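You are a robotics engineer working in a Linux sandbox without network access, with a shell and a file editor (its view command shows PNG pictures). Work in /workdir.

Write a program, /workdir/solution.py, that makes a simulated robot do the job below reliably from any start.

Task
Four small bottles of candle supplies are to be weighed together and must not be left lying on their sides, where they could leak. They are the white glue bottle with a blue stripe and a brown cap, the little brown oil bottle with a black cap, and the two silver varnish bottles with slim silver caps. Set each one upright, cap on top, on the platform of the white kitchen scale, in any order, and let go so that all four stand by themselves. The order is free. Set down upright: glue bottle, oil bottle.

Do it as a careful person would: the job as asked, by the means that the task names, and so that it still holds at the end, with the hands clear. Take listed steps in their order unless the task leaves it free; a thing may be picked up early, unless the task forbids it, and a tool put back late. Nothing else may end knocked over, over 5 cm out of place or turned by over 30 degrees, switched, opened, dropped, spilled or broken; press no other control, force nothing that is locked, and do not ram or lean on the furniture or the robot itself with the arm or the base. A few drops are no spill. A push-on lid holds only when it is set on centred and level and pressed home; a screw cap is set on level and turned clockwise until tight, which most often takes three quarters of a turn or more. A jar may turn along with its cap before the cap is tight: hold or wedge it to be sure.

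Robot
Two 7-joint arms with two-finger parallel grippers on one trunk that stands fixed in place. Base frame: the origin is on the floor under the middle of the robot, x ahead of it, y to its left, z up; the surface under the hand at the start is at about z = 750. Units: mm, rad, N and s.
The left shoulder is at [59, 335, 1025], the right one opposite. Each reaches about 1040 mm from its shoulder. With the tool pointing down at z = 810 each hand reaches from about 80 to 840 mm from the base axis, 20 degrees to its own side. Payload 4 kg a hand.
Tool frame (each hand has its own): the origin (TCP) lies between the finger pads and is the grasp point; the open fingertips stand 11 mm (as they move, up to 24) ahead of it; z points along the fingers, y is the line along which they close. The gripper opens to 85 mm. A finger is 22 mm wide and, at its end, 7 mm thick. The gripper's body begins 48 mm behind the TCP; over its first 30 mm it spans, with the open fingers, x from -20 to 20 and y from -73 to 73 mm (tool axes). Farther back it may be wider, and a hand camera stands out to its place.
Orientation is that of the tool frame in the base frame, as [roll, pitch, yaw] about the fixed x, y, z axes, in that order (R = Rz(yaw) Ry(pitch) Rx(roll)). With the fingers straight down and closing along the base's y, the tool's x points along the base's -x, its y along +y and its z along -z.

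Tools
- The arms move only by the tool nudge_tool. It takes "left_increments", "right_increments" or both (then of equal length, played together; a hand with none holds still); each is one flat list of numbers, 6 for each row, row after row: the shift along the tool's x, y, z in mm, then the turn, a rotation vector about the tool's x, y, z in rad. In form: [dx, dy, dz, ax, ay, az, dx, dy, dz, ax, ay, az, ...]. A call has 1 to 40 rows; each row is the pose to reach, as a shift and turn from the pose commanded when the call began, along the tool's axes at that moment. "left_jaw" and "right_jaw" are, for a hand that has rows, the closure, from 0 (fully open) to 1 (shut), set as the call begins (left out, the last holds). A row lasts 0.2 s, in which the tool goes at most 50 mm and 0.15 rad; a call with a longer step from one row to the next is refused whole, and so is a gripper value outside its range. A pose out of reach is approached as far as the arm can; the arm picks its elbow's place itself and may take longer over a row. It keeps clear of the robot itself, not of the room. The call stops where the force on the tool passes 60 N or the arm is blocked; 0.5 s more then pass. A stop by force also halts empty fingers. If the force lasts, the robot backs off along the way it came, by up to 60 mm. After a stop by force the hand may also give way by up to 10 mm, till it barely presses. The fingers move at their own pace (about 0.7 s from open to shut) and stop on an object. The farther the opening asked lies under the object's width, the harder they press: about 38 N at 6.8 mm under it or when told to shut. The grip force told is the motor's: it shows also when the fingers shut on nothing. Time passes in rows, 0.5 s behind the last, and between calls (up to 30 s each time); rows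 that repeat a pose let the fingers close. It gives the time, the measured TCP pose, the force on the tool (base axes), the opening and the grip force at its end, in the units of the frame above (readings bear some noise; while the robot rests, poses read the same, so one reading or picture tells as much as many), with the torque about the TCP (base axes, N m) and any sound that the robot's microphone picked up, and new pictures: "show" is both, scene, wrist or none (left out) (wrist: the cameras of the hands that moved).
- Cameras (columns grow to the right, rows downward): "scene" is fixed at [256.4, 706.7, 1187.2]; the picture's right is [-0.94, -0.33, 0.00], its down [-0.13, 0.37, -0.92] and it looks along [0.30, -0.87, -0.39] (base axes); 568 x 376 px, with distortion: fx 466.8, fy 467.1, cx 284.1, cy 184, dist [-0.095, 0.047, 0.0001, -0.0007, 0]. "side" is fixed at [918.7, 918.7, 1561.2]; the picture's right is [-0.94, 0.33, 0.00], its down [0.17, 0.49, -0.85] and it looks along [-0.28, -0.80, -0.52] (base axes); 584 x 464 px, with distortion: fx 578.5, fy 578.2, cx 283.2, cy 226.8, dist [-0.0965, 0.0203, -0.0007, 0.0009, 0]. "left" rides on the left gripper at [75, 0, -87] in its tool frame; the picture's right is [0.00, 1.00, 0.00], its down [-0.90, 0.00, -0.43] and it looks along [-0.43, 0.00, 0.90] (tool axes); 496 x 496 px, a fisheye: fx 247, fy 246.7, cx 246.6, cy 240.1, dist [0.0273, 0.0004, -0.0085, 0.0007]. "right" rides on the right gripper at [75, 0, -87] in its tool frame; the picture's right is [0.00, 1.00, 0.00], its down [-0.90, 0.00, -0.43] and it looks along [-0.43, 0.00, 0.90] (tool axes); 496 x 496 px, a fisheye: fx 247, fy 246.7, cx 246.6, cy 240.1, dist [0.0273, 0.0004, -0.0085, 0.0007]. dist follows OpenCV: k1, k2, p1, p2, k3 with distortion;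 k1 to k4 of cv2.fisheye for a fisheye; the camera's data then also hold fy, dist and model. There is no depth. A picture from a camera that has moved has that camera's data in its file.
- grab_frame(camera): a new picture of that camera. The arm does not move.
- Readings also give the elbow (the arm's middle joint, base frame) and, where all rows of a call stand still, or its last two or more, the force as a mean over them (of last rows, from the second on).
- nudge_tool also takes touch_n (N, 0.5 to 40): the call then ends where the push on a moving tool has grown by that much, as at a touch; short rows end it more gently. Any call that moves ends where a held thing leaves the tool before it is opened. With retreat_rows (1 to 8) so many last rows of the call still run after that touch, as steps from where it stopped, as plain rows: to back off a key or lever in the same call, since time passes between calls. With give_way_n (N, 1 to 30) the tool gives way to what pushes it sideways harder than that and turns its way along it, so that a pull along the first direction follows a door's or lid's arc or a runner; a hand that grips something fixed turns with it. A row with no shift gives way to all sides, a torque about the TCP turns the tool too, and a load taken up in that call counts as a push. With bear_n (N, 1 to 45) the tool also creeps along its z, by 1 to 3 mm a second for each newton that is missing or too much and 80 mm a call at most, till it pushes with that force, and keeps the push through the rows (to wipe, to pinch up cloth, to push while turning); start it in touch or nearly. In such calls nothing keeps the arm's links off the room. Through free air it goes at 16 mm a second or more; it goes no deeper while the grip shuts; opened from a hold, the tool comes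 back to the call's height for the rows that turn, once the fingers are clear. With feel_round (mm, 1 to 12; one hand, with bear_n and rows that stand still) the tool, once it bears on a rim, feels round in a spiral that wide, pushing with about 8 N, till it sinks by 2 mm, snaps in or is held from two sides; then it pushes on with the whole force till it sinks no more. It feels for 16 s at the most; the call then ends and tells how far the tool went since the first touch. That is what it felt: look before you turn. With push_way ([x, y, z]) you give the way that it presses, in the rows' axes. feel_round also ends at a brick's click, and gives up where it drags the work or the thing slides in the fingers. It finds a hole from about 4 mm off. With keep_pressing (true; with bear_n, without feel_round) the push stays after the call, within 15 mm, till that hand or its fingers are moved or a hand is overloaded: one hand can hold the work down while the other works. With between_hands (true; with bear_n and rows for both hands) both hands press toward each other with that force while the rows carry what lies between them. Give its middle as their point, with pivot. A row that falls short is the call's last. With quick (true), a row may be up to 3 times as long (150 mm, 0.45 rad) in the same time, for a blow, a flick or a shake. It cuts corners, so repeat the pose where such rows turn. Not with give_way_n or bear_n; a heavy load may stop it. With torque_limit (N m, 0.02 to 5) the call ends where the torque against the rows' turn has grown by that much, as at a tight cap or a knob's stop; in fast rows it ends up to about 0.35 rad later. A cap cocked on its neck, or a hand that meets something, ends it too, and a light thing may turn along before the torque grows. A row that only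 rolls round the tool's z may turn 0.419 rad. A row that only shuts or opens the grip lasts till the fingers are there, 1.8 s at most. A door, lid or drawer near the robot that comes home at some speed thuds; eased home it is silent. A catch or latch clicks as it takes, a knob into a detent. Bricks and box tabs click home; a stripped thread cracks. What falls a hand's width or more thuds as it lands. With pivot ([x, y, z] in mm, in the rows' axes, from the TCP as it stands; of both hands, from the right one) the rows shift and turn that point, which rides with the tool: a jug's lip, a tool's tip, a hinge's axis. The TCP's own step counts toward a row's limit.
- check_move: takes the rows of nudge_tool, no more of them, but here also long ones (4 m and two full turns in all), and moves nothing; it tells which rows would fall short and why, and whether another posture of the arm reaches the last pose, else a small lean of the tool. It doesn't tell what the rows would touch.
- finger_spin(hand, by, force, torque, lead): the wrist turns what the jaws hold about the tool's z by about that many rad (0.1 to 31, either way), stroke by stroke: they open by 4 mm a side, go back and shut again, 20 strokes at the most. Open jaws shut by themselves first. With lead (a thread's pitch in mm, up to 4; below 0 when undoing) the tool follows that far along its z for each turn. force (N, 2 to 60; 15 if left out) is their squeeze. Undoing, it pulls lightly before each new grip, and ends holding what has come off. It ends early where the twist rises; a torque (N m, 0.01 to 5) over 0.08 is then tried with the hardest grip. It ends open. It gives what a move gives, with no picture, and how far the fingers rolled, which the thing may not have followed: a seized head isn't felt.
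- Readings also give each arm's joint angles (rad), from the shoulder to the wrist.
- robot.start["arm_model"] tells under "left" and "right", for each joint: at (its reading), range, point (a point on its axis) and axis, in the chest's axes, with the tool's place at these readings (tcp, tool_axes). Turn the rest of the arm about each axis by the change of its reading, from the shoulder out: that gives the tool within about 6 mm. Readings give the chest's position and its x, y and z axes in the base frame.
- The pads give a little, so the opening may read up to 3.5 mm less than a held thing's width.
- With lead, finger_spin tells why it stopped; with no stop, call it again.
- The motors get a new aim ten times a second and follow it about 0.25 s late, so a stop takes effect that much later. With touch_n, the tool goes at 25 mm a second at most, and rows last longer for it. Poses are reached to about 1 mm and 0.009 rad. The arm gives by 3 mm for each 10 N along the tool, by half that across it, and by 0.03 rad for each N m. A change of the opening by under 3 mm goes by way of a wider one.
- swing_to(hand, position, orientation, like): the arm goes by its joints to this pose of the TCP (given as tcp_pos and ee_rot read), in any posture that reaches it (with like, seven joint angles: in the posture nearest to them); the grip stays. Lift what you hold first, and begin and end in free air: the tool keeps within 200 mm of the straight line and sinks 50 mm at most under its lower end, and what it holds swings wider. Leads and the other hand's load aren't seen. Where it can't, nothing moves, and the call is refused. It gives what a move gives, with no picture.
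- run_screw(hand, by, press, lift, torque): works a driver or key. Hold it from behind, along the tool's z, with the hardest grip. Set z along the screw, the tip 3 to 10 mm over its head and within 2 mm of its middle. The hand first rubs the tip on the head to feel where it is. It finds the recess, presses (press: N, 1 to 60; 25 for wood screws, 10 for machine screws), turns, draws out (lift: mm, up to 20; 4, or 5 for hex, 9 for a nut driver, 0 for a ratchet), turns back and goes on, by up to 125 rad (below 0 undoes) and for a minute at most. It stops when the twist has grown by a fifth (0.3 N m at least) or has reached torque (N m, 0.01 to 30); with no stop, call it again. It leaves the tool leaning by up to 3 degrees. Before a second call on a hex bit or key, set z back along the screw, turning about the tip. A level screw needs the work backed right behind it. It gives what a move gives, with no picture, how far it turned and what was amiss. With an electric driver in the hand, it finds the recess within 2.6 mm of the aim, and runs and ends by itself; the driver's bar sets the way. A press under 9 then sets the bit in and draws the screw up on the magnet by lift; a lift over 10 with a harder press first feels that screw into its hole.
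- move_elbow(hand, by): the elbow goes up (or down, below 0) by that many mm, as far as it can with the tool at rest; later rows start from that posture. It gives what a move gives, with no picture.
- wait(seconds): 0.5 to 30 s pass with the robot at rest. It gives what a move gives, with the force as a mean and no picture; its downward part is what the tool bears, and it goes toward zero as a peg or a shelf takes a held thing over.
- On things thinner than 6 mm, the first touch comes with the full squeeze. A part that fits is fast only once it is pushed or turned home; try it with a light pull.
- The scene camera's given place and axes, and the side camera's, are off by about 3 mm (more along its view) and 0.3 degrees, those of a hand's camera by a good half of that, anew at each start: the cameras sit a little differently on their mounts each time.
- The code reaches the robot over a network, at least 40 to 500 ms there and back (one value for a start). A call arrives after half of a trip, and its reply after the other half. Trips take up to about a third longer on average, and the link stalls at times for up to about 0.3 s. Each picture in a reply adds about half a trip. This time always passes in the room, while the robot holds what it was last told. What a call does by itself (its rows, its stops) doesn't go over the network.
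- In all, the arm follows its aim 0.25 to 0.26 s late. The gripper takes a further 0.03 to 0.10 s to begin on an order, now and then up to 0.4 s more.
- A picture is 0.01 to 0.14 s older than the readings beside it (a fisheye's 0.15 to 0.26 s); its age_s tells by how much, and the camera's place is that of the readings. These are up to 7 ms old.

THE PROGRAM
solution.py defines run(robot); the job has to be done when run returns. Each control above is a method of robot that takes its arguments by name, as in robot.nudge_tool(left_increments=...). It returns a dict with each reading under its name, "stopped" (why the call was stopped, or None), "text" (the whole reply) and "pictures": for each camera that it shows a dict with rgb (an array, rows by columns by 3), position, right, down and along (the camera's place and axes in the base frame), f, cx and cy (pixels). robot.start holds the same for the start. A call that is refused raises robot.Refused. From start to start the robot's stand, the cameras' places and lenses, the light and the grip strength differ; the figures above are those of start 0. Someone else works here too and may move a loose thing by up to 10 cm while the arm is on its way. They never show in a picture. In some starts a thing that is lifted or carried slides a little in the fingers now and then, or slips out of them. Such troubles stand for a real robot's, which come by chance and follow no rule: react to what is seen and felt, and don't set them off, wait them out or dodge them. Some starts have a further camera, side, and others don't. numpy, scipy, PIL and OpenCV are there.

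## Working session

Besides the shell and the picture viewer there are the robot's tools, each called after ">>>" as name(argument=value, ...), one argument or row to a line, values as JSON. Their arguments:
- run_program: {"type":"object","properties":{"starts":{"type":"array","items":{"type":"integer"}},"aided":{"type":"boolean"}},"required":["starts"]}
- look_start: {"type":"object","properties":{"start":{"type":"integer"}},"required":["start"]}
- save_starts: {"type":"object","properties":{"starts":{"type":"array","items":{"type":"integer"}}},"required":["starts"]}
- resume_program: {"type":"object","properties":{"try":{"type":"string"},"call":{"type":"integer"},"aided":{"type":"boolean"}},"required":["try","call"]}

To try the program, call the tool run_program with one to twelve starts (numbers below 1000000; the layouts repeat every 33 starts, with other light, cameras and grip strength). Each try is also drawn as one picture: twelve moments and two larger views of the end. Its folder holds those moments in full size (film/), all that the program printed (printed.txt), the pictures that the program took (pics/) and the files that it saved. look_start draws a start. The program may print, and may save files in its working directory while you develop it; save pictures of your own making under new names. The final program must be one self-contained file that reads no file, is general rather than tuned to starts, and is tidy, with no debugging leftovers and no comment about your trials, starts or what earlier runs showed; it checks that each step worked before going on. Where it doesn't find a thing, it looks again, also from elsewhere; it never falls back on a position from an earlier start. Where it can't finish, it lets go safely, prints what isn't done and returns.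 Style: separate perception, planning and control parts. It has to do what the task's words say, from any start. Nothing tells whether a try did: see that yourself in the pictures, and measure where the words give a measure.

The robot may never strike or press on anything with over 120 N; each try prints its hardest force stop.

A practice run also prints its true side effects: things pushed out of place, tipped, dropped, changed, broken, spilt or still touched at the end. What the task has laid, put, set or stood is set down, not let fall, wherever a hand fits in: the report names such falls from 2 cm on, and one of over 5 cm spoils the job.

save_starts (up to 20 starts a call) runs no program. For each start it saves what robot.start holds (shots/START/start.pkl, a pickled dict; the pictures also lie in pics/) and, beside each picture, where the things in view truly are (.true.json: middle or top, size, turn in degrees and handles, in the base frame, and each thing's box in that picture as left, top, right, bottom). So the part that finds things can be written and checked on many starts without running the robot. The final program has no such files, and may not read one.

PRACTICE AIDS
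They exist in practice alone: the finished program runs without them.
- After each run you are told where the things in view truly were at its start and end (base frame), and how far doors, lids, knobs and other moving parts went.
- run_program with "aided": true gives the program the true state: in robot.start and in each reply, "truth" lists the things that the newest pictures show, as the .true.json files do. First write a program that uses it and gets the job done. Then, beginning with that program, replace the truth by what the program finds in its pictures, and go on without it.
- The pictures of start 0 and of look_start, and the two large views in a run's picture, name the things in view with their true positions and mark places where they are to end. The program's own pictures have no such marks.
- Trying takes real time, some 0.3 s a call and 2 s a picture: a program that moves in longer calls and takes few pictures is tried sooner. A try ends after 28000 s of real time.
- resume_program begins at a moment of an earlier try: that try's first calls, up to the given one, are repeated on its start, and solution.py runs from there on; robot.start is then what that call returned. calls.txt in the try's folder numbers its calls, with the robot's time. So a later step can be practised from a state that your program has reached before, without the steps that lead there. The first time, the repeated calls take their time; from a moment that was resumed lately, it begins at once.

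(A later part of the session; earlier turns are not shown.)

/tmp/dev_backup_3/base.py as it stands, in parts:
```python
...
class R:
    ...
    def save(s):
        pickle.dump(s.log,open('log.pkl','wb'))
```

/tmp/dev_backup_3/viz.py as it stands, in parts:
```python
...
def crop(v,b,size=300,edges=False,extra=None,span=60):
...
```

>>> run_program(
  starts=[100,101,102,103,104,105,106,107,108,109,110,111],
  aided=false,
)

```text
start 100: the program ran to its end; ended at 263 s after 99 calls; force stops 0; side effects: none; picture: runs/034_start100/film.png
truly, at the start (base frame, mm): wick glue bottle middle [604.0, -323.0, 766.0], turned -135.0 degrees; kitchen scale pan top [843.0, -25.0, 768.0], turned -90.0 degrees; rose oil bottle middle [550.0, -8.0, 762.0], turned 11.0 degrees; top coat bottle middle [550.0, 161.0, 765.0], turned -90.0 degrees; base coat bottle middle [548.0, -158.0, 765.0], turned -14.0 degrees; top coat bottle cap middle [550.0, 121.0, 766.0], turned -90.0 degrees; soy wax cube middle [550.0, 232.0, 759.0], turned -90.0 degrees; base coat bottle cap middle [548.0, -198.0, 766.0], turned -14.0 degrees; green wax cactus middle [550.0, -270.0, 764.0], turned -90.0 degrees; soy wax cube middle [549.0, 53.0, 759.0], turned -86.0 degrees; soy wax cube middle [550.0, -90.0, 759.0], turned -90.0 degrees; rose oil bottle cap middle [555.0, -45.0, 761.0], turned 11.0 degrees; wick glue bottle cap middle [634.0, -353.0, 766.0], turned -135.0 degrees
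truly, at the end (base frame, mm): wick glue bottle middle [812.0, 12.0, 789.0], turned -26.0 degrees; kitchen scale pan top [843.0, -25.0, 768.0], turned -90.0 degrees; rose oil bottle middle [871.0, 12.0, 793.0], turned 35.0 degrees; top coat bottle middle [813.0, -70.0, 788.0], turned 16.0 degrees; base coat bottle middle [872.0, -72.0, 788.0], turned 15.0 degrees; seven-cup succulent mould middle [761.0, -213.0, 836.0], turned -80.0 degrees; soy wax cube middle [550.0, 232.0, 759.0], turned -90.0 degrees; soy wax cube middle [550.0, -90.0, 759.0], turned -90.0 degrees; kitchen scale tare button middle [739.0, -80.0, 769.0], slid to -0.0 (shut 0.0, open 2.0); round candle glass middle [760.0, 110.0, 773.0], turned -90.0 degrees; green wax cactus middle [550.0, -270.0, 764.0], turned -90.0 degrees; tabbed wick middle [800.0, 165.0, 785.0], turned -90.0 degrees; brown mailer box middle [752.0, 250.0, 763.0], turned -88.0 degrees; top coat bottle cap middle [813.0, -70.0, 828.0], turned 16.0 degrees; tool case lid middle [823.0, -225.0, 815.0], turned to -0.0 degrees (shut 0.0, open 100.0); soy wax cube middle [549.0, 53.0, 759.0], turned -86.0 degrees
truly, parts that move: kitchen scale tare button slides from 0 (shut) to 2 (open) mm: -0 at the start, -0 to -0 on the way, -0 at the end; tool case lid turns from 0 (shut) to 100 (open) degrees: -0 at the start, -0 to -0 on the way, -0 at the end
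Looking again, since the right hand was stopped in row 3 (right hand): the held thing left the tool; the commanded pose is now the measured one.
All four bottles stand on the scale.

start 101: the program ran to its end; ended at 193 s after 82 calls; force stops 0; side effects: none; picture: runs/034_start101/film.png
truly, at the start (base frame, mm): wick glue bottle middle [604.0, -273.0, 766.0], turned -135.0 degrees; kitchen scale pan top [843.0, 25.0, 768.0], turned -90.0 degrees; rose oil bottle middle [550.0, 42.0, 762.0], turned 11.0 degrees; top coat bottle middle [550.0, 211.0, 765.0], turned -90.0 degrees; base coat bottle middle [548.0, -108.0, 765.0], turned -14.0 degrees; top coat bottle cap middle [550.0, 171.0, 766.0], turned -90.0 degrees; soy wax cube middle [549.0, 103.0, 759.0], turned -86.0 degrees; soy wax cube middle [550.0, 282.0, 759.0], turned -90.0 degrees; rose oil bottle cap middle [555.0, 5.0, 761.0], turned 11.0 degrees; base coat bottle cap middle [548.0, -148.0, 766.0], turned -14.0 degrees; soy wax cube middle [550.0, -40.0, 759.0], turned -90.0 degrees
truly, at the end (base frame, mm): wick glue bottle middle [867.0, -18.0, 789.0], turned -34.0 degrees; kitchen scale pan top [843.0, 25.0, 768.0], turned -90.0 degrees; rose oil bottle middle [808.0, -18.0, 793.0], turned 35.0 degrees; top coat bottle middle [808.0, 66.0, 788.0], turned 24.0 degrees; base coat bottle middle [869.0, 66.0, 788.0], turned 13.0 degrees; seven-cup succulent mould middle [761.0, -163.0, 836.0], turned -80.0 degrees; green wax cactus middle [550.0, -220.0, 764.0], turned -90.0 degrees; soy wax cube middle [549.0, 103.0, 759.0], turned -86.0 degrees; round candle glass middle [760.0, 160.0, 773.0], turned -90.0 degrees; tool case lid middle [823.0, -175.0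, 815.0], turned to -0.0 degrees (shut 0.0, open 100.0); top coat bottle cap middle [808.0, 66.0, 828.0], turned 24.0 degrees; soy wax cube middle [550.0, 282.0, 759.0], turned -90.0 degrees; tabbed wick middle [800.0, 215.0, 785.0], turned -90.0 degrees; soy wax cube middle [550.0, -40.0, 759.0], turned -90.0 degrees; kitchen scale tare button middle [739.0, -30.0, 769.0], slid to -0.0 (shut 0.0, open 2.0); brown mailer box middle [752.0, 300.0, 763.0], turned -88.0 degrees
truly, parts that move: tool case lid turns from 0 (shut) to 100 (open) degrees: -0 at the start, -0 to -0 on the way, -0 at the end; kitchen scale tare button slides from 0 (shut) to 2 (open) mm: -0 at the start, -0 to -0 on the way, -0 at the end
All four bottles stand on the scale.

start 102: the program ran to its end; ended at 192 s after 82 calls; force stops 0; side effects: none; picture: runs/034_start102/film.png
truly, at the start (base frame, mm): wick glue bottle middle [554.0, -273.0, 766.0], turned -135.0 degrees; kitchen scale pan top [793.0, 25.0, 768.0], turned -90.0 degrees; rose oil bottle middle [500.0, 42.0, 762.0], turned 11.0 degrees; top coat bottle middle [500.0, 211.0, 765.0], turned -90.0 degrees; base coat bottle middle [498.0, -108.0, 765.0], turned -14.0 degrees; base coat bottle cap middle [498.0, -148.0, 766.0], turned -14.0 degrees; green wax cactus middle [500.0, -220.0, 764.0], turned -90.0 degrees; soy wax cube middle [500.0, -40.0, 759.0], turned -90.0 degrees; rose oil bottle cap middle [505.0, 5.0, 761.0], turned 11.0 degrees; seven-cup succulent mould middle [711.0, -163.0, 836.0], turned -80.0 degrees; wick glue bottle cap middle [584.0, -303.0, 766.0], turned -135.0 degrees; top coat bottle cap middle [500.0, 171.0, 766.0], turned -90.0 degrees; soy wax cube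 middle [499.0, 103.0, 759.0], turned -86.0 degrees; kitchen scale tare button middle [689.0, -30.0, 769.0], slid to -0.0 (shut 0.0, open 2.0)
truly, at the end (base frame, mm): wick glue bottle middle [813.0, -17.0, 789.0], turned -32.0 degrees; kitchen scale pan top [793.0, 25.0, 768.0], turned -90.0 degrees; rose oil bottle middle [753.0, -17.0, 793.0], turned 37.0 degrees; top coat bottle middle [754.0, 65.0, 788.0], turned 20.0 degrees; base coat bottle middle [815.0, 68.0, 788.0], turned 14.0 degrees; seven-cup succulent mould middle [711.0, -163.0, 836.0], turned -80.0 degrees; tool case lid middle [773.0, -175.0, 815.0], turned to -0.0 degrees (shut 0.0, open 100.0); top coat bottle cap middle [754.0, 65.0, 828.0], turned 20.0 degrees; round candle glass middle [710.0, 160.0, 773.0], turned -90.0 degrees; tabbed wick middle [750.0, 215.0, 785.0], turned -90.0 degrees; grey-green wax slab middle [828.0, -155.0, 837.0], turned -90.0 degrees; blue silicone tub middle [828.0, -155.0, 838.0], turned -90.0 degrees; rose oil bottle cap middle [753.0, -17.0, 830.0], turned 37.0 degrees; tabbed wick middle [782.0, 227.0, 785.0], turned -90.0 degrees; white tool case middle [773.0, -175.0, 778.0], turned -90.0 degrees; kitchen scale tare button middle [689.0, -30.0, 769.0], slid to -0.0 (shut 0.0, open 2.0)
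truly, parts that move: kitchen scale tare button slides from 0 (shut) to 2 (open) mm: -0 at the start, -0 to -0 on the way, -0 at the end; tool case lid turns from 0 (shut) to 100 (open) degrees: -0 at the start, -0 to -0 on the way, -0 at the end
All four bottles stand on the scale.

start 103: the program ran to its end; ended at 213 s after 82 calls; force stops 0; side effects: none; picture: runs/034_start103/film.png
truly, at the start (base frame, mm): wick glue bottle middle [604.0, -323.0, 766.0], turned -135.0 degrees; kitchen scale pan top [843.0, -25.0, 768.0], turned -90.0 degrees; rose oil bottle middle [550.0, -9.0, 762.0], turned 11.0 degrees; top coat bottle middle [550.0, 161.0, 765.0], turned -90.0 degrees; base coat bottle middle [548.0, -158.0, 765.0], turned -14.0 degrees; base coat bottle cap middle [548.0, -198.0, 766.0], turned -14.0 degrees; top coat bottle cap middle [550.0, 121.0, 766.0], turned -90.0 degrees; soy wax cube middle [550.0, -90.0, 759.0], turned -90.0 degrees; green wax cactus middle [550.0, -270.0, 764.0], turned -90.0 degrees; soy wax cube middle [550.0, 232.0, 759.0], turned -90.0 degrees; soy wax cube middle [549.0, 53.0, 759.0], turned -86.0 degrees; rose oil bottle cap middle [555.0, -45.0, 761.0], turned 11.0 degrees; seven-cup succulent mould middle [761.0, -213.0, 836.0], turned -80.0 degrees; wick glue bottle cap middle [634.0, -353.0, 766.0], turned -135.0 degrees
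truly, at the end (base frame, mm): wick glue bottle middle [866.0, -69.0, 789.0], turned -35.0 degrees; kitchen scale pan top [843.0, -25.0, 768.0], turned -90.0 degrees; rose oil bottle middle [807.0, -68.0, 793.0], turned 32.0 degrees; top coat bottle middle [809.0, 18.0, 788.0], turned 16.0 degrees; base coat bottle middle [868.0, 17.0, 788.0], turned 22.0 degrees; seven-cup succulent mould middle [761.0, -213.0, 836.0], turned -80.0 degrees; soy wax cube middle [550.0, 232.0, 759.0], turned -90.0 degrees; soy wax cube middle [550.0, -90.0, 759.0], turned -90.0 degrees; kitchen scale tare button middle [739.0, -80.0, 769.0], slid to -0.0 (shut 0.0, open 2.0); rose oil bottle cap middle [807.0, -68.0, 830.0], turned 32.0 degrees; round candle glass middle [760.0, 110.0, 773.0], turned -90.0 degrees; green wax cactus middle [550.0, -270.0, 764.0], turned -90.0 degrees; tool case lid middle [823.0, -225.0, 815.0], turned to -0.0 degrees (shut 0.0, open 100.0); brown mailer box middle [752.0, 250.0, 763.0], turned -88.0 degrees; tabbed wick middle [800.0, 165.0, 785.0], turned -90.0 degrees; soy wax cube middle [549.0, 53.0, 759.0], turned -86.0 degrees
truly, parts that move: kitchen scale tare button slides from 0 (shut) to 2 (open) mm: -0 at the start, -0 to -0 on the way, -0 at the end; tool case lid turns from 0 (shut) to 100 (open) degrees: -0 at the start, -0 to -0 on the way, -0 at the end
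All four bottles stand on the scale.

start 104: the program ran to its end; ended at 186 s after 82 calls; force stops 0; side effects: none; picture: runs/034_start104/film.png
truly, at the start (base frame, mm): wick glue bottle middle [604.0, -273.0, 766.0], turned -135.0 degrees; kitchen scale pan top [843.0, 25.0, 768.0], turned -90.0 degrees; rose oil bottle middle [550.0, 41.0, 762.0], turned 11.0 degrees; top coat bottle middle [550.0, 211.0, 765.0], turned -90.0 degrees; base coat bottle middle [548.0, -108.0, 765.0], turned -14.0 degrees; top coat bottle cap middle [550.0, 171.0, 766.0], turned -90.0 degrees; base coat bottle cap middle [548.0, -148.0, 766.0], turned -14.0 degrees; green wax cactus middle [550.0, -220.0, 764.0], turned -90.0 degrees; soy wax cube middle [550.0, 282.0, 759.0], turned -90.0 degrees; soy wax cube middle [549.0, 103.0, 759.0], turned -86.0 degrees; soy wax cube middle [550.0, -40.0, 759.0], turned -90.0 degrees; rose oil bottle cap middle [555.0, 5.0, 761.0], turned 11.0 degrees; wick glue bottle cap middle [634.0, -303.0, 766.0], turned -135.0 degrees; seven-cup succulent mould middle [761.0, -163.0, 836.0], turned -80.0 degrees
truly, at the end (base frame, mm): wick glue bottle middle [867.0, -14.0, 789.0], turned -34.0 degrees; kitchen scale pan top [843.0, 25.0, 768.0], turned -90.0 degrees; rose oil bottle middle [807.0, -14.0, 793.0], turned 36.0 degrees; top coat bottle middle [808.0, 70.0, 788.0], turned 20.0 degrees; base coat bottle middle [869.0, 70.0, 788.0], turned 25.0 degrees; seven-cup succulent mould middle [761.0, -163.0, 836.0], turned -80.0 degrees; green wax cactus middle [550.0, -220.0, 764.0], turned -90.0 degrees; soy wax cube middle [549.0, 103.0, 759.0], turned -86.0 degrees; round candle glass middle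 [760.0, 160.0, 773.0], turned -90.0 degrees; tool case lid middle [823.0, -175.0, 815.0], turned to -0.0 degrees (shut 0.0, open 100.0); top coat bottle cap middle [808.0, 70.0, 828.0], turned 20.0 degrees; soy wax cube middle [550.0, 282.0, 759.0], turned -90.0 degrees; tabbed wick middle [800.0, 215.0, 785.0], turned -90.0 degrees; soy wax cube middle [550.0, -40.0, 759.0], turned -90.0 degrees; kitchen scale tare button middle [739.0, -30.0, 769.0], slid to -0.0 (shut 0.0, open 2.0); brown mailer box middle [752.0, 300.0, 763.0], turned -88.0 degrees
truly, parts that move: tool case lid turns from 0 (shut) to 100 (open) degrees: -0 at the start, -0 to -0 on the way, -0 at the end; kitchen scale tare button slides from 0 (shut) to 2 (open) mm: -0 at the start, -0 to -0 on the way, -0 at the end
All four bottles stand on the scale.

start 105: the program ran to its end; ended at 254 s after 99 calls; force stops 0; side effects: none; picture: runs/034_start105/film.png
truly, at the start (base frame, mm): wick glue bottle middle [554.0, -273.0, 766.0], turned -135.0 degrees; kitchen scale pan top [793.0, 25.0, 768.0], turned -90.0 degrees; rose oil bottle middle [500.0, 42.0, 762.0], turned 11.0 degrees; top coat bottle middle [500.0, 211.0, 765.0], turned -90.0 degrees; base coat bottle middle [498.0, -108.0, 765.0], turned -14.0 degrees; base coat bottle cap middle [498.0, -148.0, 766.0], turned -14.0 degrees; top coat bottle cap middle [500.0, 171.0, 766.0], turned -90.0 degrees; green wax cactus middle [500.0, -220.0, 764.0], turned -90.0 degrees; soy wax cube middle [500.0, -40.0, 759.0], turned -90.0 degrees; soy wax cube middle [500.0, 282.0, 759.0], turned -90.0 degrees; soy wax cube middle [499.0, 103.0, 759.0], turned -86.0 degrees; rose oil bottle cap middle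 [505.0, 5.0, 761.0], turned 11.0 degrees; seven-cup succulent mould middle [711.0, -163.0, 836.0], turned -80.0 degrees; wick glue bottle cap middle [584.0, -303.0, 766.0], turned -135.0 degrees; kitchen scale tare button middle [689.0, -30.0, 769.0], slid to -0.0 (shut 0.0, open 2.0); tool case lid middle [773.0, -175.0, 815.0], turned to -0.0 degrees (shut 0.0, open 100.0)
truly, at the end (base frame, mm): wick glue bottle middle [758.0, 66.0, 789.0], turned -25.0 degrees; kitchen scale pan top [793.0, 25.0, 768.0], turned -90.0 degrees; rose oil bottle middle [817.0, 68.0, 793.0], turned 40.0 degrees; top coat bottle middle [760.0, -17.0, 788.0], turned 14.0 degrees; base coat bottle middle [819.0, -18.0, 788.0], turned 22.0 degrees; seven-cup succulent mould middle [711.0, -163.0, 836.0], turned -80.0 degrees; tool case lid middle [773.0, -175.0, 815.0], turned to -0.0 degrees (shut 0.0, open 100.0); wick glue bottle cap middle [758.0, 66.0, 832.0], turned -25.0 degrees; round candle glass middle [710.0, 160.0, 773.0], turned -90.0 degrees; tabbed wick middle [750.0, 215.0, 785.0], turned -90.0 degrees; grey-green wax slab middle [828.0, -155.0, 837.0], turned -90.0 degrees; blue silicone tub middle [828.0, -155.0, 838.0], turned -90.0 degrees; tabbed wick middle [782.0, 227.0, 785.0], turned -90.0 degrees; white tool case middle [773.0, -175.0, 778.0], turned -90.0 degrees; top coat bottle cap middle [760.0, -17.0, 828.0], turned 14.0 degrees; brown mailer box middle [702.0, 300.0, 763.0], turned -88.0 degrees
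truly, parts that move: kitchen scale tare button slides from 0 (shut) to 2 (open) mm: -0 at the start, -0 to -0 on the way, -0 at the end; tool case lid turns from 0 (shut) to 100 (open) degrees: -0 at the start, -0 to -0 on the way, -0 at the end
Looking again, since the right hand was stopped in row 3 (right hand): the held thing left the tool; the commanded pose is now the measured one.
All four bottles stand on the scale.

start 106: the program ran to its end; ended at 241 s after 99 calls; force stops 0; side effects: none; picture: runs/034_start106/film.png
truly, at the start (base frame, mm): wick glue bottle middle [604.0, -323.0, 766.0], turned -135.0 degrees; kitchen scale pan top [843.0, -25.0, 768.0], turned -90.0 degrees; rose oil bottle middle [550.0, -9.0, 762.0], turned 11.0 degrees; top coat bottle middle [550.0, 161.0, 765.0], turned -90.0 degrees; base coat bottle middle [548.0, -158.0, 765.0], turned -14.0 degrees; green wax cactus middle [550.0, -270.0, 764.0], turned -90.0 degrees; base coat bottle cap middle [548.0, -198.0, 766.0], turned -14.0 degrees; top coat bottle cap middle [550.0, 121.0, 766.0], turned -90.0 degrees; soy wax cube middle [550.0, 232.0, 759.0], turned -90.0 degrees; wick glue bottle cap middle [634.0, -353.0, 766.0], turned -135.0 degrees; soy wax cube middle [549.0, 53.0, 759.0], turned -86.0 degrees; soy wax cube middle [550.0, -90.0, 759.0], turned -90.0 degrees; seven-cup succulent mould middle [761.0, -213.0, 836.0], turned -80.0 degrees; rose oil bottle cap middle [555.0, -45.0, 761.0], turned 11.0 degrees
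truly, at the end (base frame, mm): wick glue bottle middle [866.0, -68.0, 789.0], turned -37.0 degrees; kitchen scale pan top [843.0, -25.0, 768.0], turned -90.0 degrees; rose oil bottle middle [806.0, -68.0, 793.0], turned 32.0 degrees; top coat bottle middle [807.0, 17.0, 788.0], turned 15.0 degrees; base coat bottle middle [866.0, 15.0, 788.0], turned 23.0 degrees; seven-cup succulent mould middle [761.0, -213.0, 836.0], turned -80.0 degrees; soy wax cube middle [550.0, 232.0, 759.0], turned -90.0 degrees; soy wax cube middle [550.0, -90.0, 759.0], turned -90.0 degrees; kitchen scale tare button middle [739.0, -80.0, 769.0], slid to -0.0 (shut 0.0, open 2.0); rose oil bottle cap middle [806.0, -68.0, 830.0], turned 32.0 degrees; green wax cactus middle [550.0, -270.0, 764.0], turned -90.0 degrees; round candle glass middle [760.0, 110.0, 773.0], turned -90.0 degrees; tool case lid middle [823.0, -225.0, 815.0], turned to -0.0 degrees (shut 0.0, open 100.0); tabbed wick middle [800.0, 165.0, 785.0], turned -90.0 degrees; brown mailer box middle [752.0, 250.0, 763.0], turned -88.0 degrees; soy wax cube middle [549.0, 53.0, 759.0], turned -86.0 degrees
truly, parts that move: kitchen scale tare button slides from 0 (shut) to 2 (open) mm: -0 at the start, -0 to -0 on the way, -0 at the end; tool case lid turns from 0 (shut) to 100 (open) degrees: -0 at the start, -0 to -0 on the way, -0 at the end
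Looking again, since the right hand was stopped in row 20 (right hand): the held thing left the tool; the commanded pose is now the measured one.
All four bottles stand on the scale.

start 107: the program ran to its end; ended at 187 s after 82 calls; force stops 0; side effects: none; picture: runs/034_start107/film.png
truly, at the start (base frame, mm): wick glue bottle middle [604.0, -273.0, 766.0], turned -135.0 degrees; kitchen scale pan top [843.0, 25.0, 768.0], turned -90.0 degrees; rose oil bottle middle [550.0, 41.0, 762.0], turned 11.0 degrees; top coat bottle middle [550.0, 211.0, 765.0], turned -90.0 degrees; base coat bottle middle [548.0, -108.0, 765.0], turned -14.0 degrees; base coat bottle cap middle [548.0, -148.0, 766.0], turned -14.0 degrees; green wax cactus middle [550.0, -220.0, 764.0], turned -90.0 degrees; soy wax cube middle [550.0, -40.0, 759.0], turned -90.0 degrees; wick glue bottle cap middle [634.0, -303.0, 766.0], turned -135.0 degrees; rose oil bottle cap middle [555.0, 5.0, 761.0], turned 11.0 degrees; top coat bottle cap middle [550.0, 171.0, 766.0], turned -90.0 degrees; seven-cup succulent mould middle [761.0, -163.0, 836.0], turned -80.0 degrees; soy wax cube middle [550.0, 282.0, 759.0], turned -90.0 degrees; soy wax cube middle [549.0, 103.0, 759.0], turned -86.0 degrees
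truly, at the end (base frame, mm): wick glue bottle middle [869.0, -18.0, 789.0], turned -33.0 degrees; kitchen scale pan top [843.0, 25.0, 768.0], turned -90.0 degrees; rose oil bottle middle [809.0, -18.0, 793.0], turned 36.0 degrees; top coat bottle middle [810.0, 67.0, 788.0], turned 19.0 degrees; base coat bottle middle [870.0, 65.0, 788.0], turned 24.0 degrees; seven-cup succulent mould middle [761.0, -163.0, 836.0], turned -80.0 degrees; green wax cactus middle [550.0, -220.0, 764.0], turned -90.0 degrees; soy wax cube middle [549.0, 103.0, 759.0], turned -86.0 degrees; round candle glass middle [760.0, 160.0, 773.0], turned -90.0 degrees; tool case lid middle [823.0, -175.0, 815.0], turned to -0.0 degrees (shut 0.0, open 100.0); top coat bottle cap middle [810.0, 67.0, 828.0], turned 19.0 degrees; soy wax cube middle [550.0, 282.0, 759.0], turned -90.0 degrees; tabbed wick middle [800.0, 215.0, 785.0], turned -90.0 degrees; soy wax cube middle [550.0, -40.0, 759.0], turned -90.0 degrees; kitchen scale tare button middle [739.0, -30.0, 769.0], slid to -0.0 (shut 0.0, open 2.0); brown mailer box middle [752.0, 300.0, 763.0], turned -88.0 degrees
truly, parts that move: tool case lid turns from 0 (shut) to 100 (open) degrees: -0 at the start, -0 to -0 on the way, -0 at the end; kitchen scale tare button slides from 0 (shut) to 2 (open) mm: -0 at the start, -0 to -0 on the way, -0 at the end
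All four bottles stand on the scale.

start 108: the program ran to its end; ended at 208 s after 82 calls; force stops 0; side effects: none; picture: runs/034_start108/film.png
truly, at the start (base frame, mm): wick glue bottle middle [554.0, -273.0, 766.0], turned -135.0 degrees; kitchen scale pan top [793.0, 25.0, 768.0], turned -90.0 degrees; rose oil bottle middle [500.0, 42.0, 762.0], turned 11.0 degrees; top coat bottle middle [500.0, 211.0, 765.0], turned -90.0 degrees; base coat bottle middle [498.0, -108.0, 765.0], turned -14.0 degrees; top coat bottle cap middle [500.0, 171.0, 766.0], turned -90.0 degrees; soy wax cube middle [499.0, 103.0, 759.0], turned -86.0 degrees; soy wax cube middle [500.0, 282.0, 759.0], turned -90.0 degrees; rose oil bottle cap middle [505.0, 5.0, 761.0], turned 11.0 degrees; soy wax cube middle [500.0, -40.0, 759.0], turned -90.0 degrees; base coat bottle cap middle [498.0, -148.0, 766.0], turned -14.0 degrees; round candle glass middle [710.0, 160.0, 773.0], turned -90.0 degrees; green wax cactus middle [500.0, -220.0, 764.0], turned -90.0 degrees; brown mailer box middle [702.0, 300.0, 763.0], turned -88.0 degrees; tabbed wick middle [750.0, 215.0, 785.0], turned -90.0 degrees
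truly, at the end (base frame, mm): wick glue bottle middle [821.0, -20.0, 789.0], turned -33.0 degrees; kitchen scale pan top [793.0, 25.0, 768.0], turned -90.0 degrees; rose oil bottle middle [762.0, -19.0, 793.0], turned 36.0 degrees; top coat bottle middle [764.0, 65.0, 788.0], turned 4.0 degrees; base coat bottle middle [822.0, 64.0, 788.0], turned 9.0 degrees; seven-cup succulent mould middle [711.0, -163.0, 836.0], turned -80.0 degrees; tool case lid middle [773.0, -175.0, 815.0], turned to -0.0 degrees (shut 0.0, open 100.0); round candle glass middle [710.0, 160.0, 773.0], turned -90.0 degrees; top coat bottle cap middle [764.0, 65.0, 828.0], turned 4.0 degrees; tabbed wick middle [750.0, 215.0, 785.0], turned -90.0 degrees; grey-green wax slab middle [828.0, -155.0, 837.0], turned -90.0 degrees; blue silicone tub middle [828.0, -155.0, 838.0], turned -90.0 degrees; white tool case middle [773.0, -175.0, 778.0], turned -90.0 degrees; rose oil bottle cap middle [762.0, -19.0, 830.0], turned 36.0 degrees; tabbed wick middle [782.0, 227.0, 785.0], turned -90.0 degrees; kitchen scale tare button middle [689.0, -30.0, 769.0], slid to -0.0 (shut 0.0, open 2.0)
truly, parts that move: tool case lid turns from 0 (shut) to 100 (open) degrees: -0 at the start, -0 to -0 on the way, -0 at the end; kitchen scale tare button slides from 0 (shut) to 2 (open) mm: -0 at the start, -0 to -0 on the way, -0 at the end
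All four bottles stand on the scale.

start 109: the program ran to its end; ended at 220 s after 82 calls; force stops 0; side effects: none; picture: runs/034_start109/film.png
truly, at the start (base frame, mm): wick glue bottle middle [604.0, -323.0, 766.0], turned -135.0 degrees; kitchen scale pan top [843.0, -25.0, 768.0], turned -90.0 degrees; rose oil bottle middle [550.0, -9.0, 762.0], turned 11.0 degrees; top coat bottle middle [550.0, 161.0, 765.0], turned -90.0 degrees; base coat bottle middle [548.0, -158.0, 765.0], turned -14.0 degrees; base coat bottle cap middle [548.0, -198.0, 766.0], turned -14.0 degrees; green wax cactus middle [550.0, -270.0, 764.0], turned -90.0 degrees; soy wax cube middle [550.0, -90.0, 759.0], turned -90.0 degrees; rose oil bottle cap middle [555.0, -45.0, 761.0], turned 11.0 degrees; top coat bottle cap middle [550.0, 121.0, 766.0], turned -90.0 degrees; soy wax cube middle [550.0, 232.0, 759.0], turned -90.0 degrees; soy wax cube middle [549.0, 53.0, 759.0], turned -86.0 degrees; wick glue bottle cap middle [634.0, -353.0, 766.0], turned -135.0 degrees; seven-cup succulent mould middle [761.0, -213.0, 836.0], turned -80.0 degrees; kitchen scale tare button middle [739.0, -80.0, 769.0], slid to -0.0 (shut 0.0, open 2.0)
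truly, at the end (base frame, mm): wick glue bottle middle [866.0, -67.0, 789.0], turned -37.0 degrees; kitchen scale pan top [843.0, -25.0, 768.0], turned -90.0 degrees; rose oil bottle middle [808.0, -67.0, 793.0], turned 32.0 degrees; top coat bottle middle [809.0, 17.0, 788.0], turned 15.0 degrees; base coat bottle middle [870.0, 18.0, 788.0], turned 6.0 degrees; seven-cup succulent mould middle [761.0, -213.0, 836.0], turned -80.0 degrees; soy wax cube middle [550.0, 232.0, 759.0], turned -90.0 degrees; soy wax cube middle [550.0, -90.0, 759.0], turned -90.0 degrees; kitchen scale tare button middle [739.0, -80.0, 769.0], slid to -0.0 (shut 0.0, open 2.0); round candle glass middle [760.0, 110.0, 773.0], turned -90.0 degrees; green wax cactus middle [550.0, -270.0, 764.0], turned -90.0 degrees; rose oil bottle cap middle [808.0, -67.0, 830.0], turned 32.0 degrees; tool case lid middle [823.0, -225.0, 815.0], turned to -0.0 degrees (shut 0.0, open 100.0); tabbed wick middle [800.0, 165.0, 785.0], turned -90.0 degrees; brown mailer box middle [752.0, 250.0, 763.0], turned -88.0 degrees; soy wax cube middle [549.0, 53.0, 759.0], turned -86.0 degrees
truly, parts that move: kitchen scale tare button slides from 0 (shut) to 2 (open) mm: -0 at the start, -0 to -0 on the way, -0 at the end; tool case lid turns from 0 (shut) to 100 (open) degrees: -0 at the start, -0 to -0 on the way, -0 at the end
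All four bottles stand on the scale.

start 110: the program ran to its end; ended at 211 s after 82 calls; force stops 0; side effects: none; picture: runs/034_start110/film.png
truly, at the start (base frame, mm): wick glue bottle middle [604.0, -273.0, 766.0], turned -135.0 degrees; kitchen scale pan top [843.0, 25.0, 768.0], turned -90.0 degrees; rose oil bottle middle [550.0, 41.0, 762.0], turned 11.0 degrees; top coat bottle middle [550.0, 211.0, 765.0], turned -90.0 degrees; base coat bottle middle [548.0, -108.0, 765.0], turned -14.0 degrees; base coat bottle cap middle [548.0, -148.0, 766.0], turned -14.0 degrees; green wax cactus middle [550.0, -220.0, 764.0], turned -90.0 degrees; top coat bottle cap middle [550.0, 171.0, 766.0], turned -90.0 degrees; soy wax cube middle [550.0, -40.0, 759.0], turned -90.0 degrees; soy wax cube middle [550.0, 282.0, 759.0], turned -90.0 degrees; soy wax cube middle [549.0, 103.0, 759.0], turned -86.0 degrees; rose oil bottle cap middle [555.0, 5.0, 761.0], turned 11.0 degrees; wick glue bottle cap middle [634.0, -303.0, 766.0], turned -135.0 degrees; seven-cup succulent mould middle [761.0, -163.0, 836.0], turned -80.0 degrees
truly, at the end (base frame, mm): wick glue bottle middle [865.0, -21.0, 789.0], turned -33.0 degrees; kitchen scale pan top [843.0, 25.0, 768.0], turned -90.0 degrees; rose oil bottle middle [805.0, -23.0, 793.0], turned 36.0 degrees; top coat bottle middle [805.0, 64.0, 788.0], turned 22.0 degrees; base coat bottle middle [866.0, 63.0, 788.0], turned 28.0 degrees; seven-cup succulent mould middle [761.0, -163.0, 836.0], turned -80.0 degrees; green wax cactus middle [550.0, -220.0, 764.0], turned -90.0 degrees; soy wax cube middle [549.0, 103.0, 759.0], turned -86.0 degrees; round candle glass middle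 [760.0, 160.0, 773.0], turned -90.0 degrees; tool case lid middle [823.0, -175.0, 815.0], turned to -0.0 degrees (shut 0.0, open 100.0); top coat bottle cap middle [805.0, 64.0, 828.0], turned 22.0 degrees; soy wax cube middle [550.0, 282.0, 759.0], turned -90.0 degrees; tabbed wick middle [800.0, 215.0, 785.0], turned -90.0 degrees; soy wax cube middle [550.0, -40.0, 759.0], turned -90.0 degrees; kitchen scale tare button middle [739.0, -30.0, 769.0], slid to -0.0 (shut 0.0, open 2.0); rose oil bottle cap middle [805.0, -23.0, 830.0], turned 36.0 degrees
truly, parts that move: tool case lid turns from 0 (shut) to 100 (open) degrees: -0 at the start, -0 to -0 on the way, -0 at the end; kitchen scale tare button slides from 0 (shut) to 2 (open) mm: -0 at the start, -0 to -0 on the way, -0 at the end
All four bottles stand on the scale.

start 111: the program ran to its end; ended at 242 s after 104 calls; force stops 0; side effects: none; picture: runs/034_start111/film.png
truly, at the start (base frame, mm): wick glue bottle middle [554.0, -273.0, 766.0], turned -135.0 degrees; kitchen scale pan top [793.0, 25.0, 768.0], turned -90.0 degrees; rose oil bottle middle [500.0, 42.0, 762.0], turned 11.0 degrees; top coat bottle middle [500.0, 211.0, 765.0], turned -90.0 degrees; base coat bottle middle [498.0, -108.0, 765.0], turned -14.0 degrees; base coat bottle cap middle [498.0, -148.0, 766.0], turned -14.0 degrees; green wax cactus middle [500.0, -220.0, 764.0], turned -90.0 degrees; soy wax cube middle [500.0, -40.0, 759.0], turned -90.0 degrees; rose oil bottle cap middle [505.0, 5.0, 761.0], turned 11.0 degrees; seven-cup succulent mould middle [711.0, -163.0, 836.0], turned -80.0 degrees; wick glue bottle cap middle [584.0, -303.0, 766.0], turned -135.0 degrees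; top coat bottle cap middle [500.0, 171.0, 766.0], turned -90.0 degrees; soy wax cube middle [499.0, 103.0, 759.0], turned -86.0 degrees; soy wax cube middle [500.0, 282.0, 759.0], turned -90.0 degrees; kitchen scale tare button middle [689.0, -30.0, 769.0], slid to -0.0 (shut 0.0, open 2.0); tool case lid middle [773.0, -175.0, 815.0], turned to -0.0 degrees (shut 0.0, open 100.0)
truly, at the end (base frame, mm): wick glue bottle middle [823.0, -16.0, 789.0], turned -33.0 degrees; kitchen scale pan top [793.0, 25.0, 768.0], turned -90.0 degrees; rose oil bottle middle [763.0, -17.0, 793.0], turned 37.0 degrees; top coat bottle middle [763.0, 69.0, 788.0], turned 48.0 degrees; base coat bottle middle [823.0, 66.0, 788.0], turned 11.0 degrees; seven-cup succulent mould middle [711.0, -163.0, 836.0], turned -80.0 degrees; tool case lid middle [773.0, -175.0, 815.0], turned to -0.0 degrees (shut 0.0, open 100.0); round candle glass middle [710.0, 160.0, 773.0], turned -90.0 degrees; top coat bottle cap middle [763.0, 69.0, 828.0], turned 48.0 degrees; tabbed wick middle [750.0, 215.0, 785.0], turned -90.0 degrees; grey-green wax slab middle [828.0, -155.0, 837.0], turned -90.0 degrees; blue silicone tub middle [828.0, -155.0, 838.0], turned -90.0 degrees; white tool case middle [773.0, -175.0, 778.0], turned -90.0 degrees; tabbed wick middle [782.0, 227.0, 785.0], turned -90.0 degrees; rose oil bottle cap middle [763.0, -17.0, 830.0], turned 37.0 degrees; kitchen scale tare button middle [689.0, -30.0, 769.0], slid to -0.0 (shut 0.0, open 2.0)
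truly, parts that move: kitchen scale tare button slides from 0 (shut) to 2 (open) mm: -0 at the start, -0 to -0 on the way, -0 at the end; tool case lid turns from 0 (shut) to 100 (open) degrees: -0 at the start, -0 to -0 on the way, -0 at the end
Looking again, since the varnish bottle sits too far askew in the hand.
All four bottles stand on the scale.
```

View /workdir/runs/034_start100/film.png

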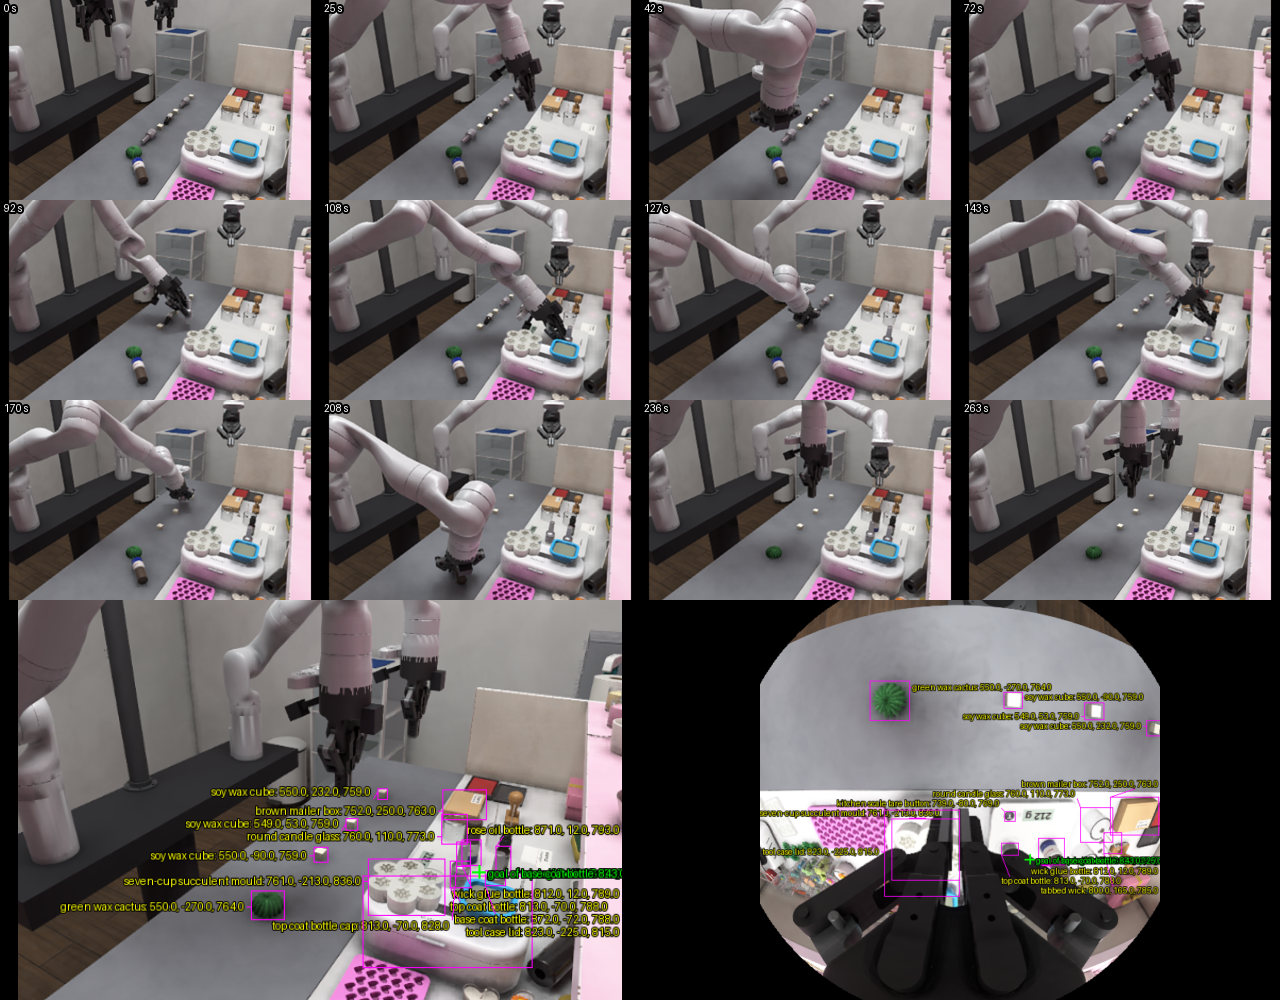

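```bash
cd /workdir && ls runs/034_start100/film runs/034_start100/pics | head -80 | tr '\n' ' '; python -c "
from PIL import Image;import glob
for f in sorted(glob.glob('runs/034_start100/film/*'))[-3:]:print(f,Image.open(f).size)"
```

```text
runs/034_start100/film: 00_0s.png 01_25s.png 02_42s.png 03_72s.png 04_92s.png 05_108s.png 06_127s.png 07_143s.png 08_170s.png 09_208s.png 10_236s.png 11_263s.png  runs/034_start100/pics: 000_left.json 000_left.png 000_right.json 000_right.png 000_scene.json 000_scene.png 000_side.json 000_side.png 003_right.json 003_right.png 005_left.json 005_left.png 009_right.json 009_right.png 010_left.json 010_left.png 015_right.json 015_right.png 026_right.json 026_right.png 027_left.json 027_left.png 031_right.json 031_right.png 032_left.json 032_left.png 038_right.json 038_right.png 046_left.json 046_left.png 050_left.json 050_left.png 054_left.json 054_left.png 059_right.json 059_right.png 068_left.json 068_left.png 072_left.json 072_left.png 076_left.json 076_left.png 081_right.json 081_right.png 088_left.json 088_left.png 092_left.json 092_left.png 095_left.json 095_left.png 100_right.json 100_right.png 107_left.json 107_left.png 111_left.json 111_left.png 114_left.json 114_left.png 118_right.json 118_right.png 119_left.json 119_left.png 122_right.json 122_right.png 124_left.json runs/034_start100/film/09_208s.png (640, 400)
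runs/034_start100/film/10_236s.png (640, 400)
runs/034_start100/film/11_263s.png (640, 400)
```

```bash
cd /workdir && cat > dev/sheet.py <<'E'
import sys,glob,re,os
from PIL import Image,ImageDraw
run=sys.argv[1]; ds=sorted(glob.glob(f'runs/{run}_start*'))
W=320; S=Image.new('RGB',(W*4,W*((len(ds)+3)//4)))
for i,d in enumerate(ds):
    f=sorted(glob.glob(d+'/pics/*_left.png'))[-1]
    im=Image.open(f).convert('RGB'); w=im.size[0]
    im=im.crop((int(w*.2),int(w*.15),int(w*.8),int(w*.75))).rotate(180).resize((W,W),Image.LANCZOS)
    ImageDraw.Draw(im).text((4,4),os.path.basename(d),fill=(255,255,0))
    S.paste(im,(i%4*W,i//4*W))
S.save(f'/tmp/sheet_{run}.png')
E
python dev/sheet.py 034
```

```text
(no output)
```

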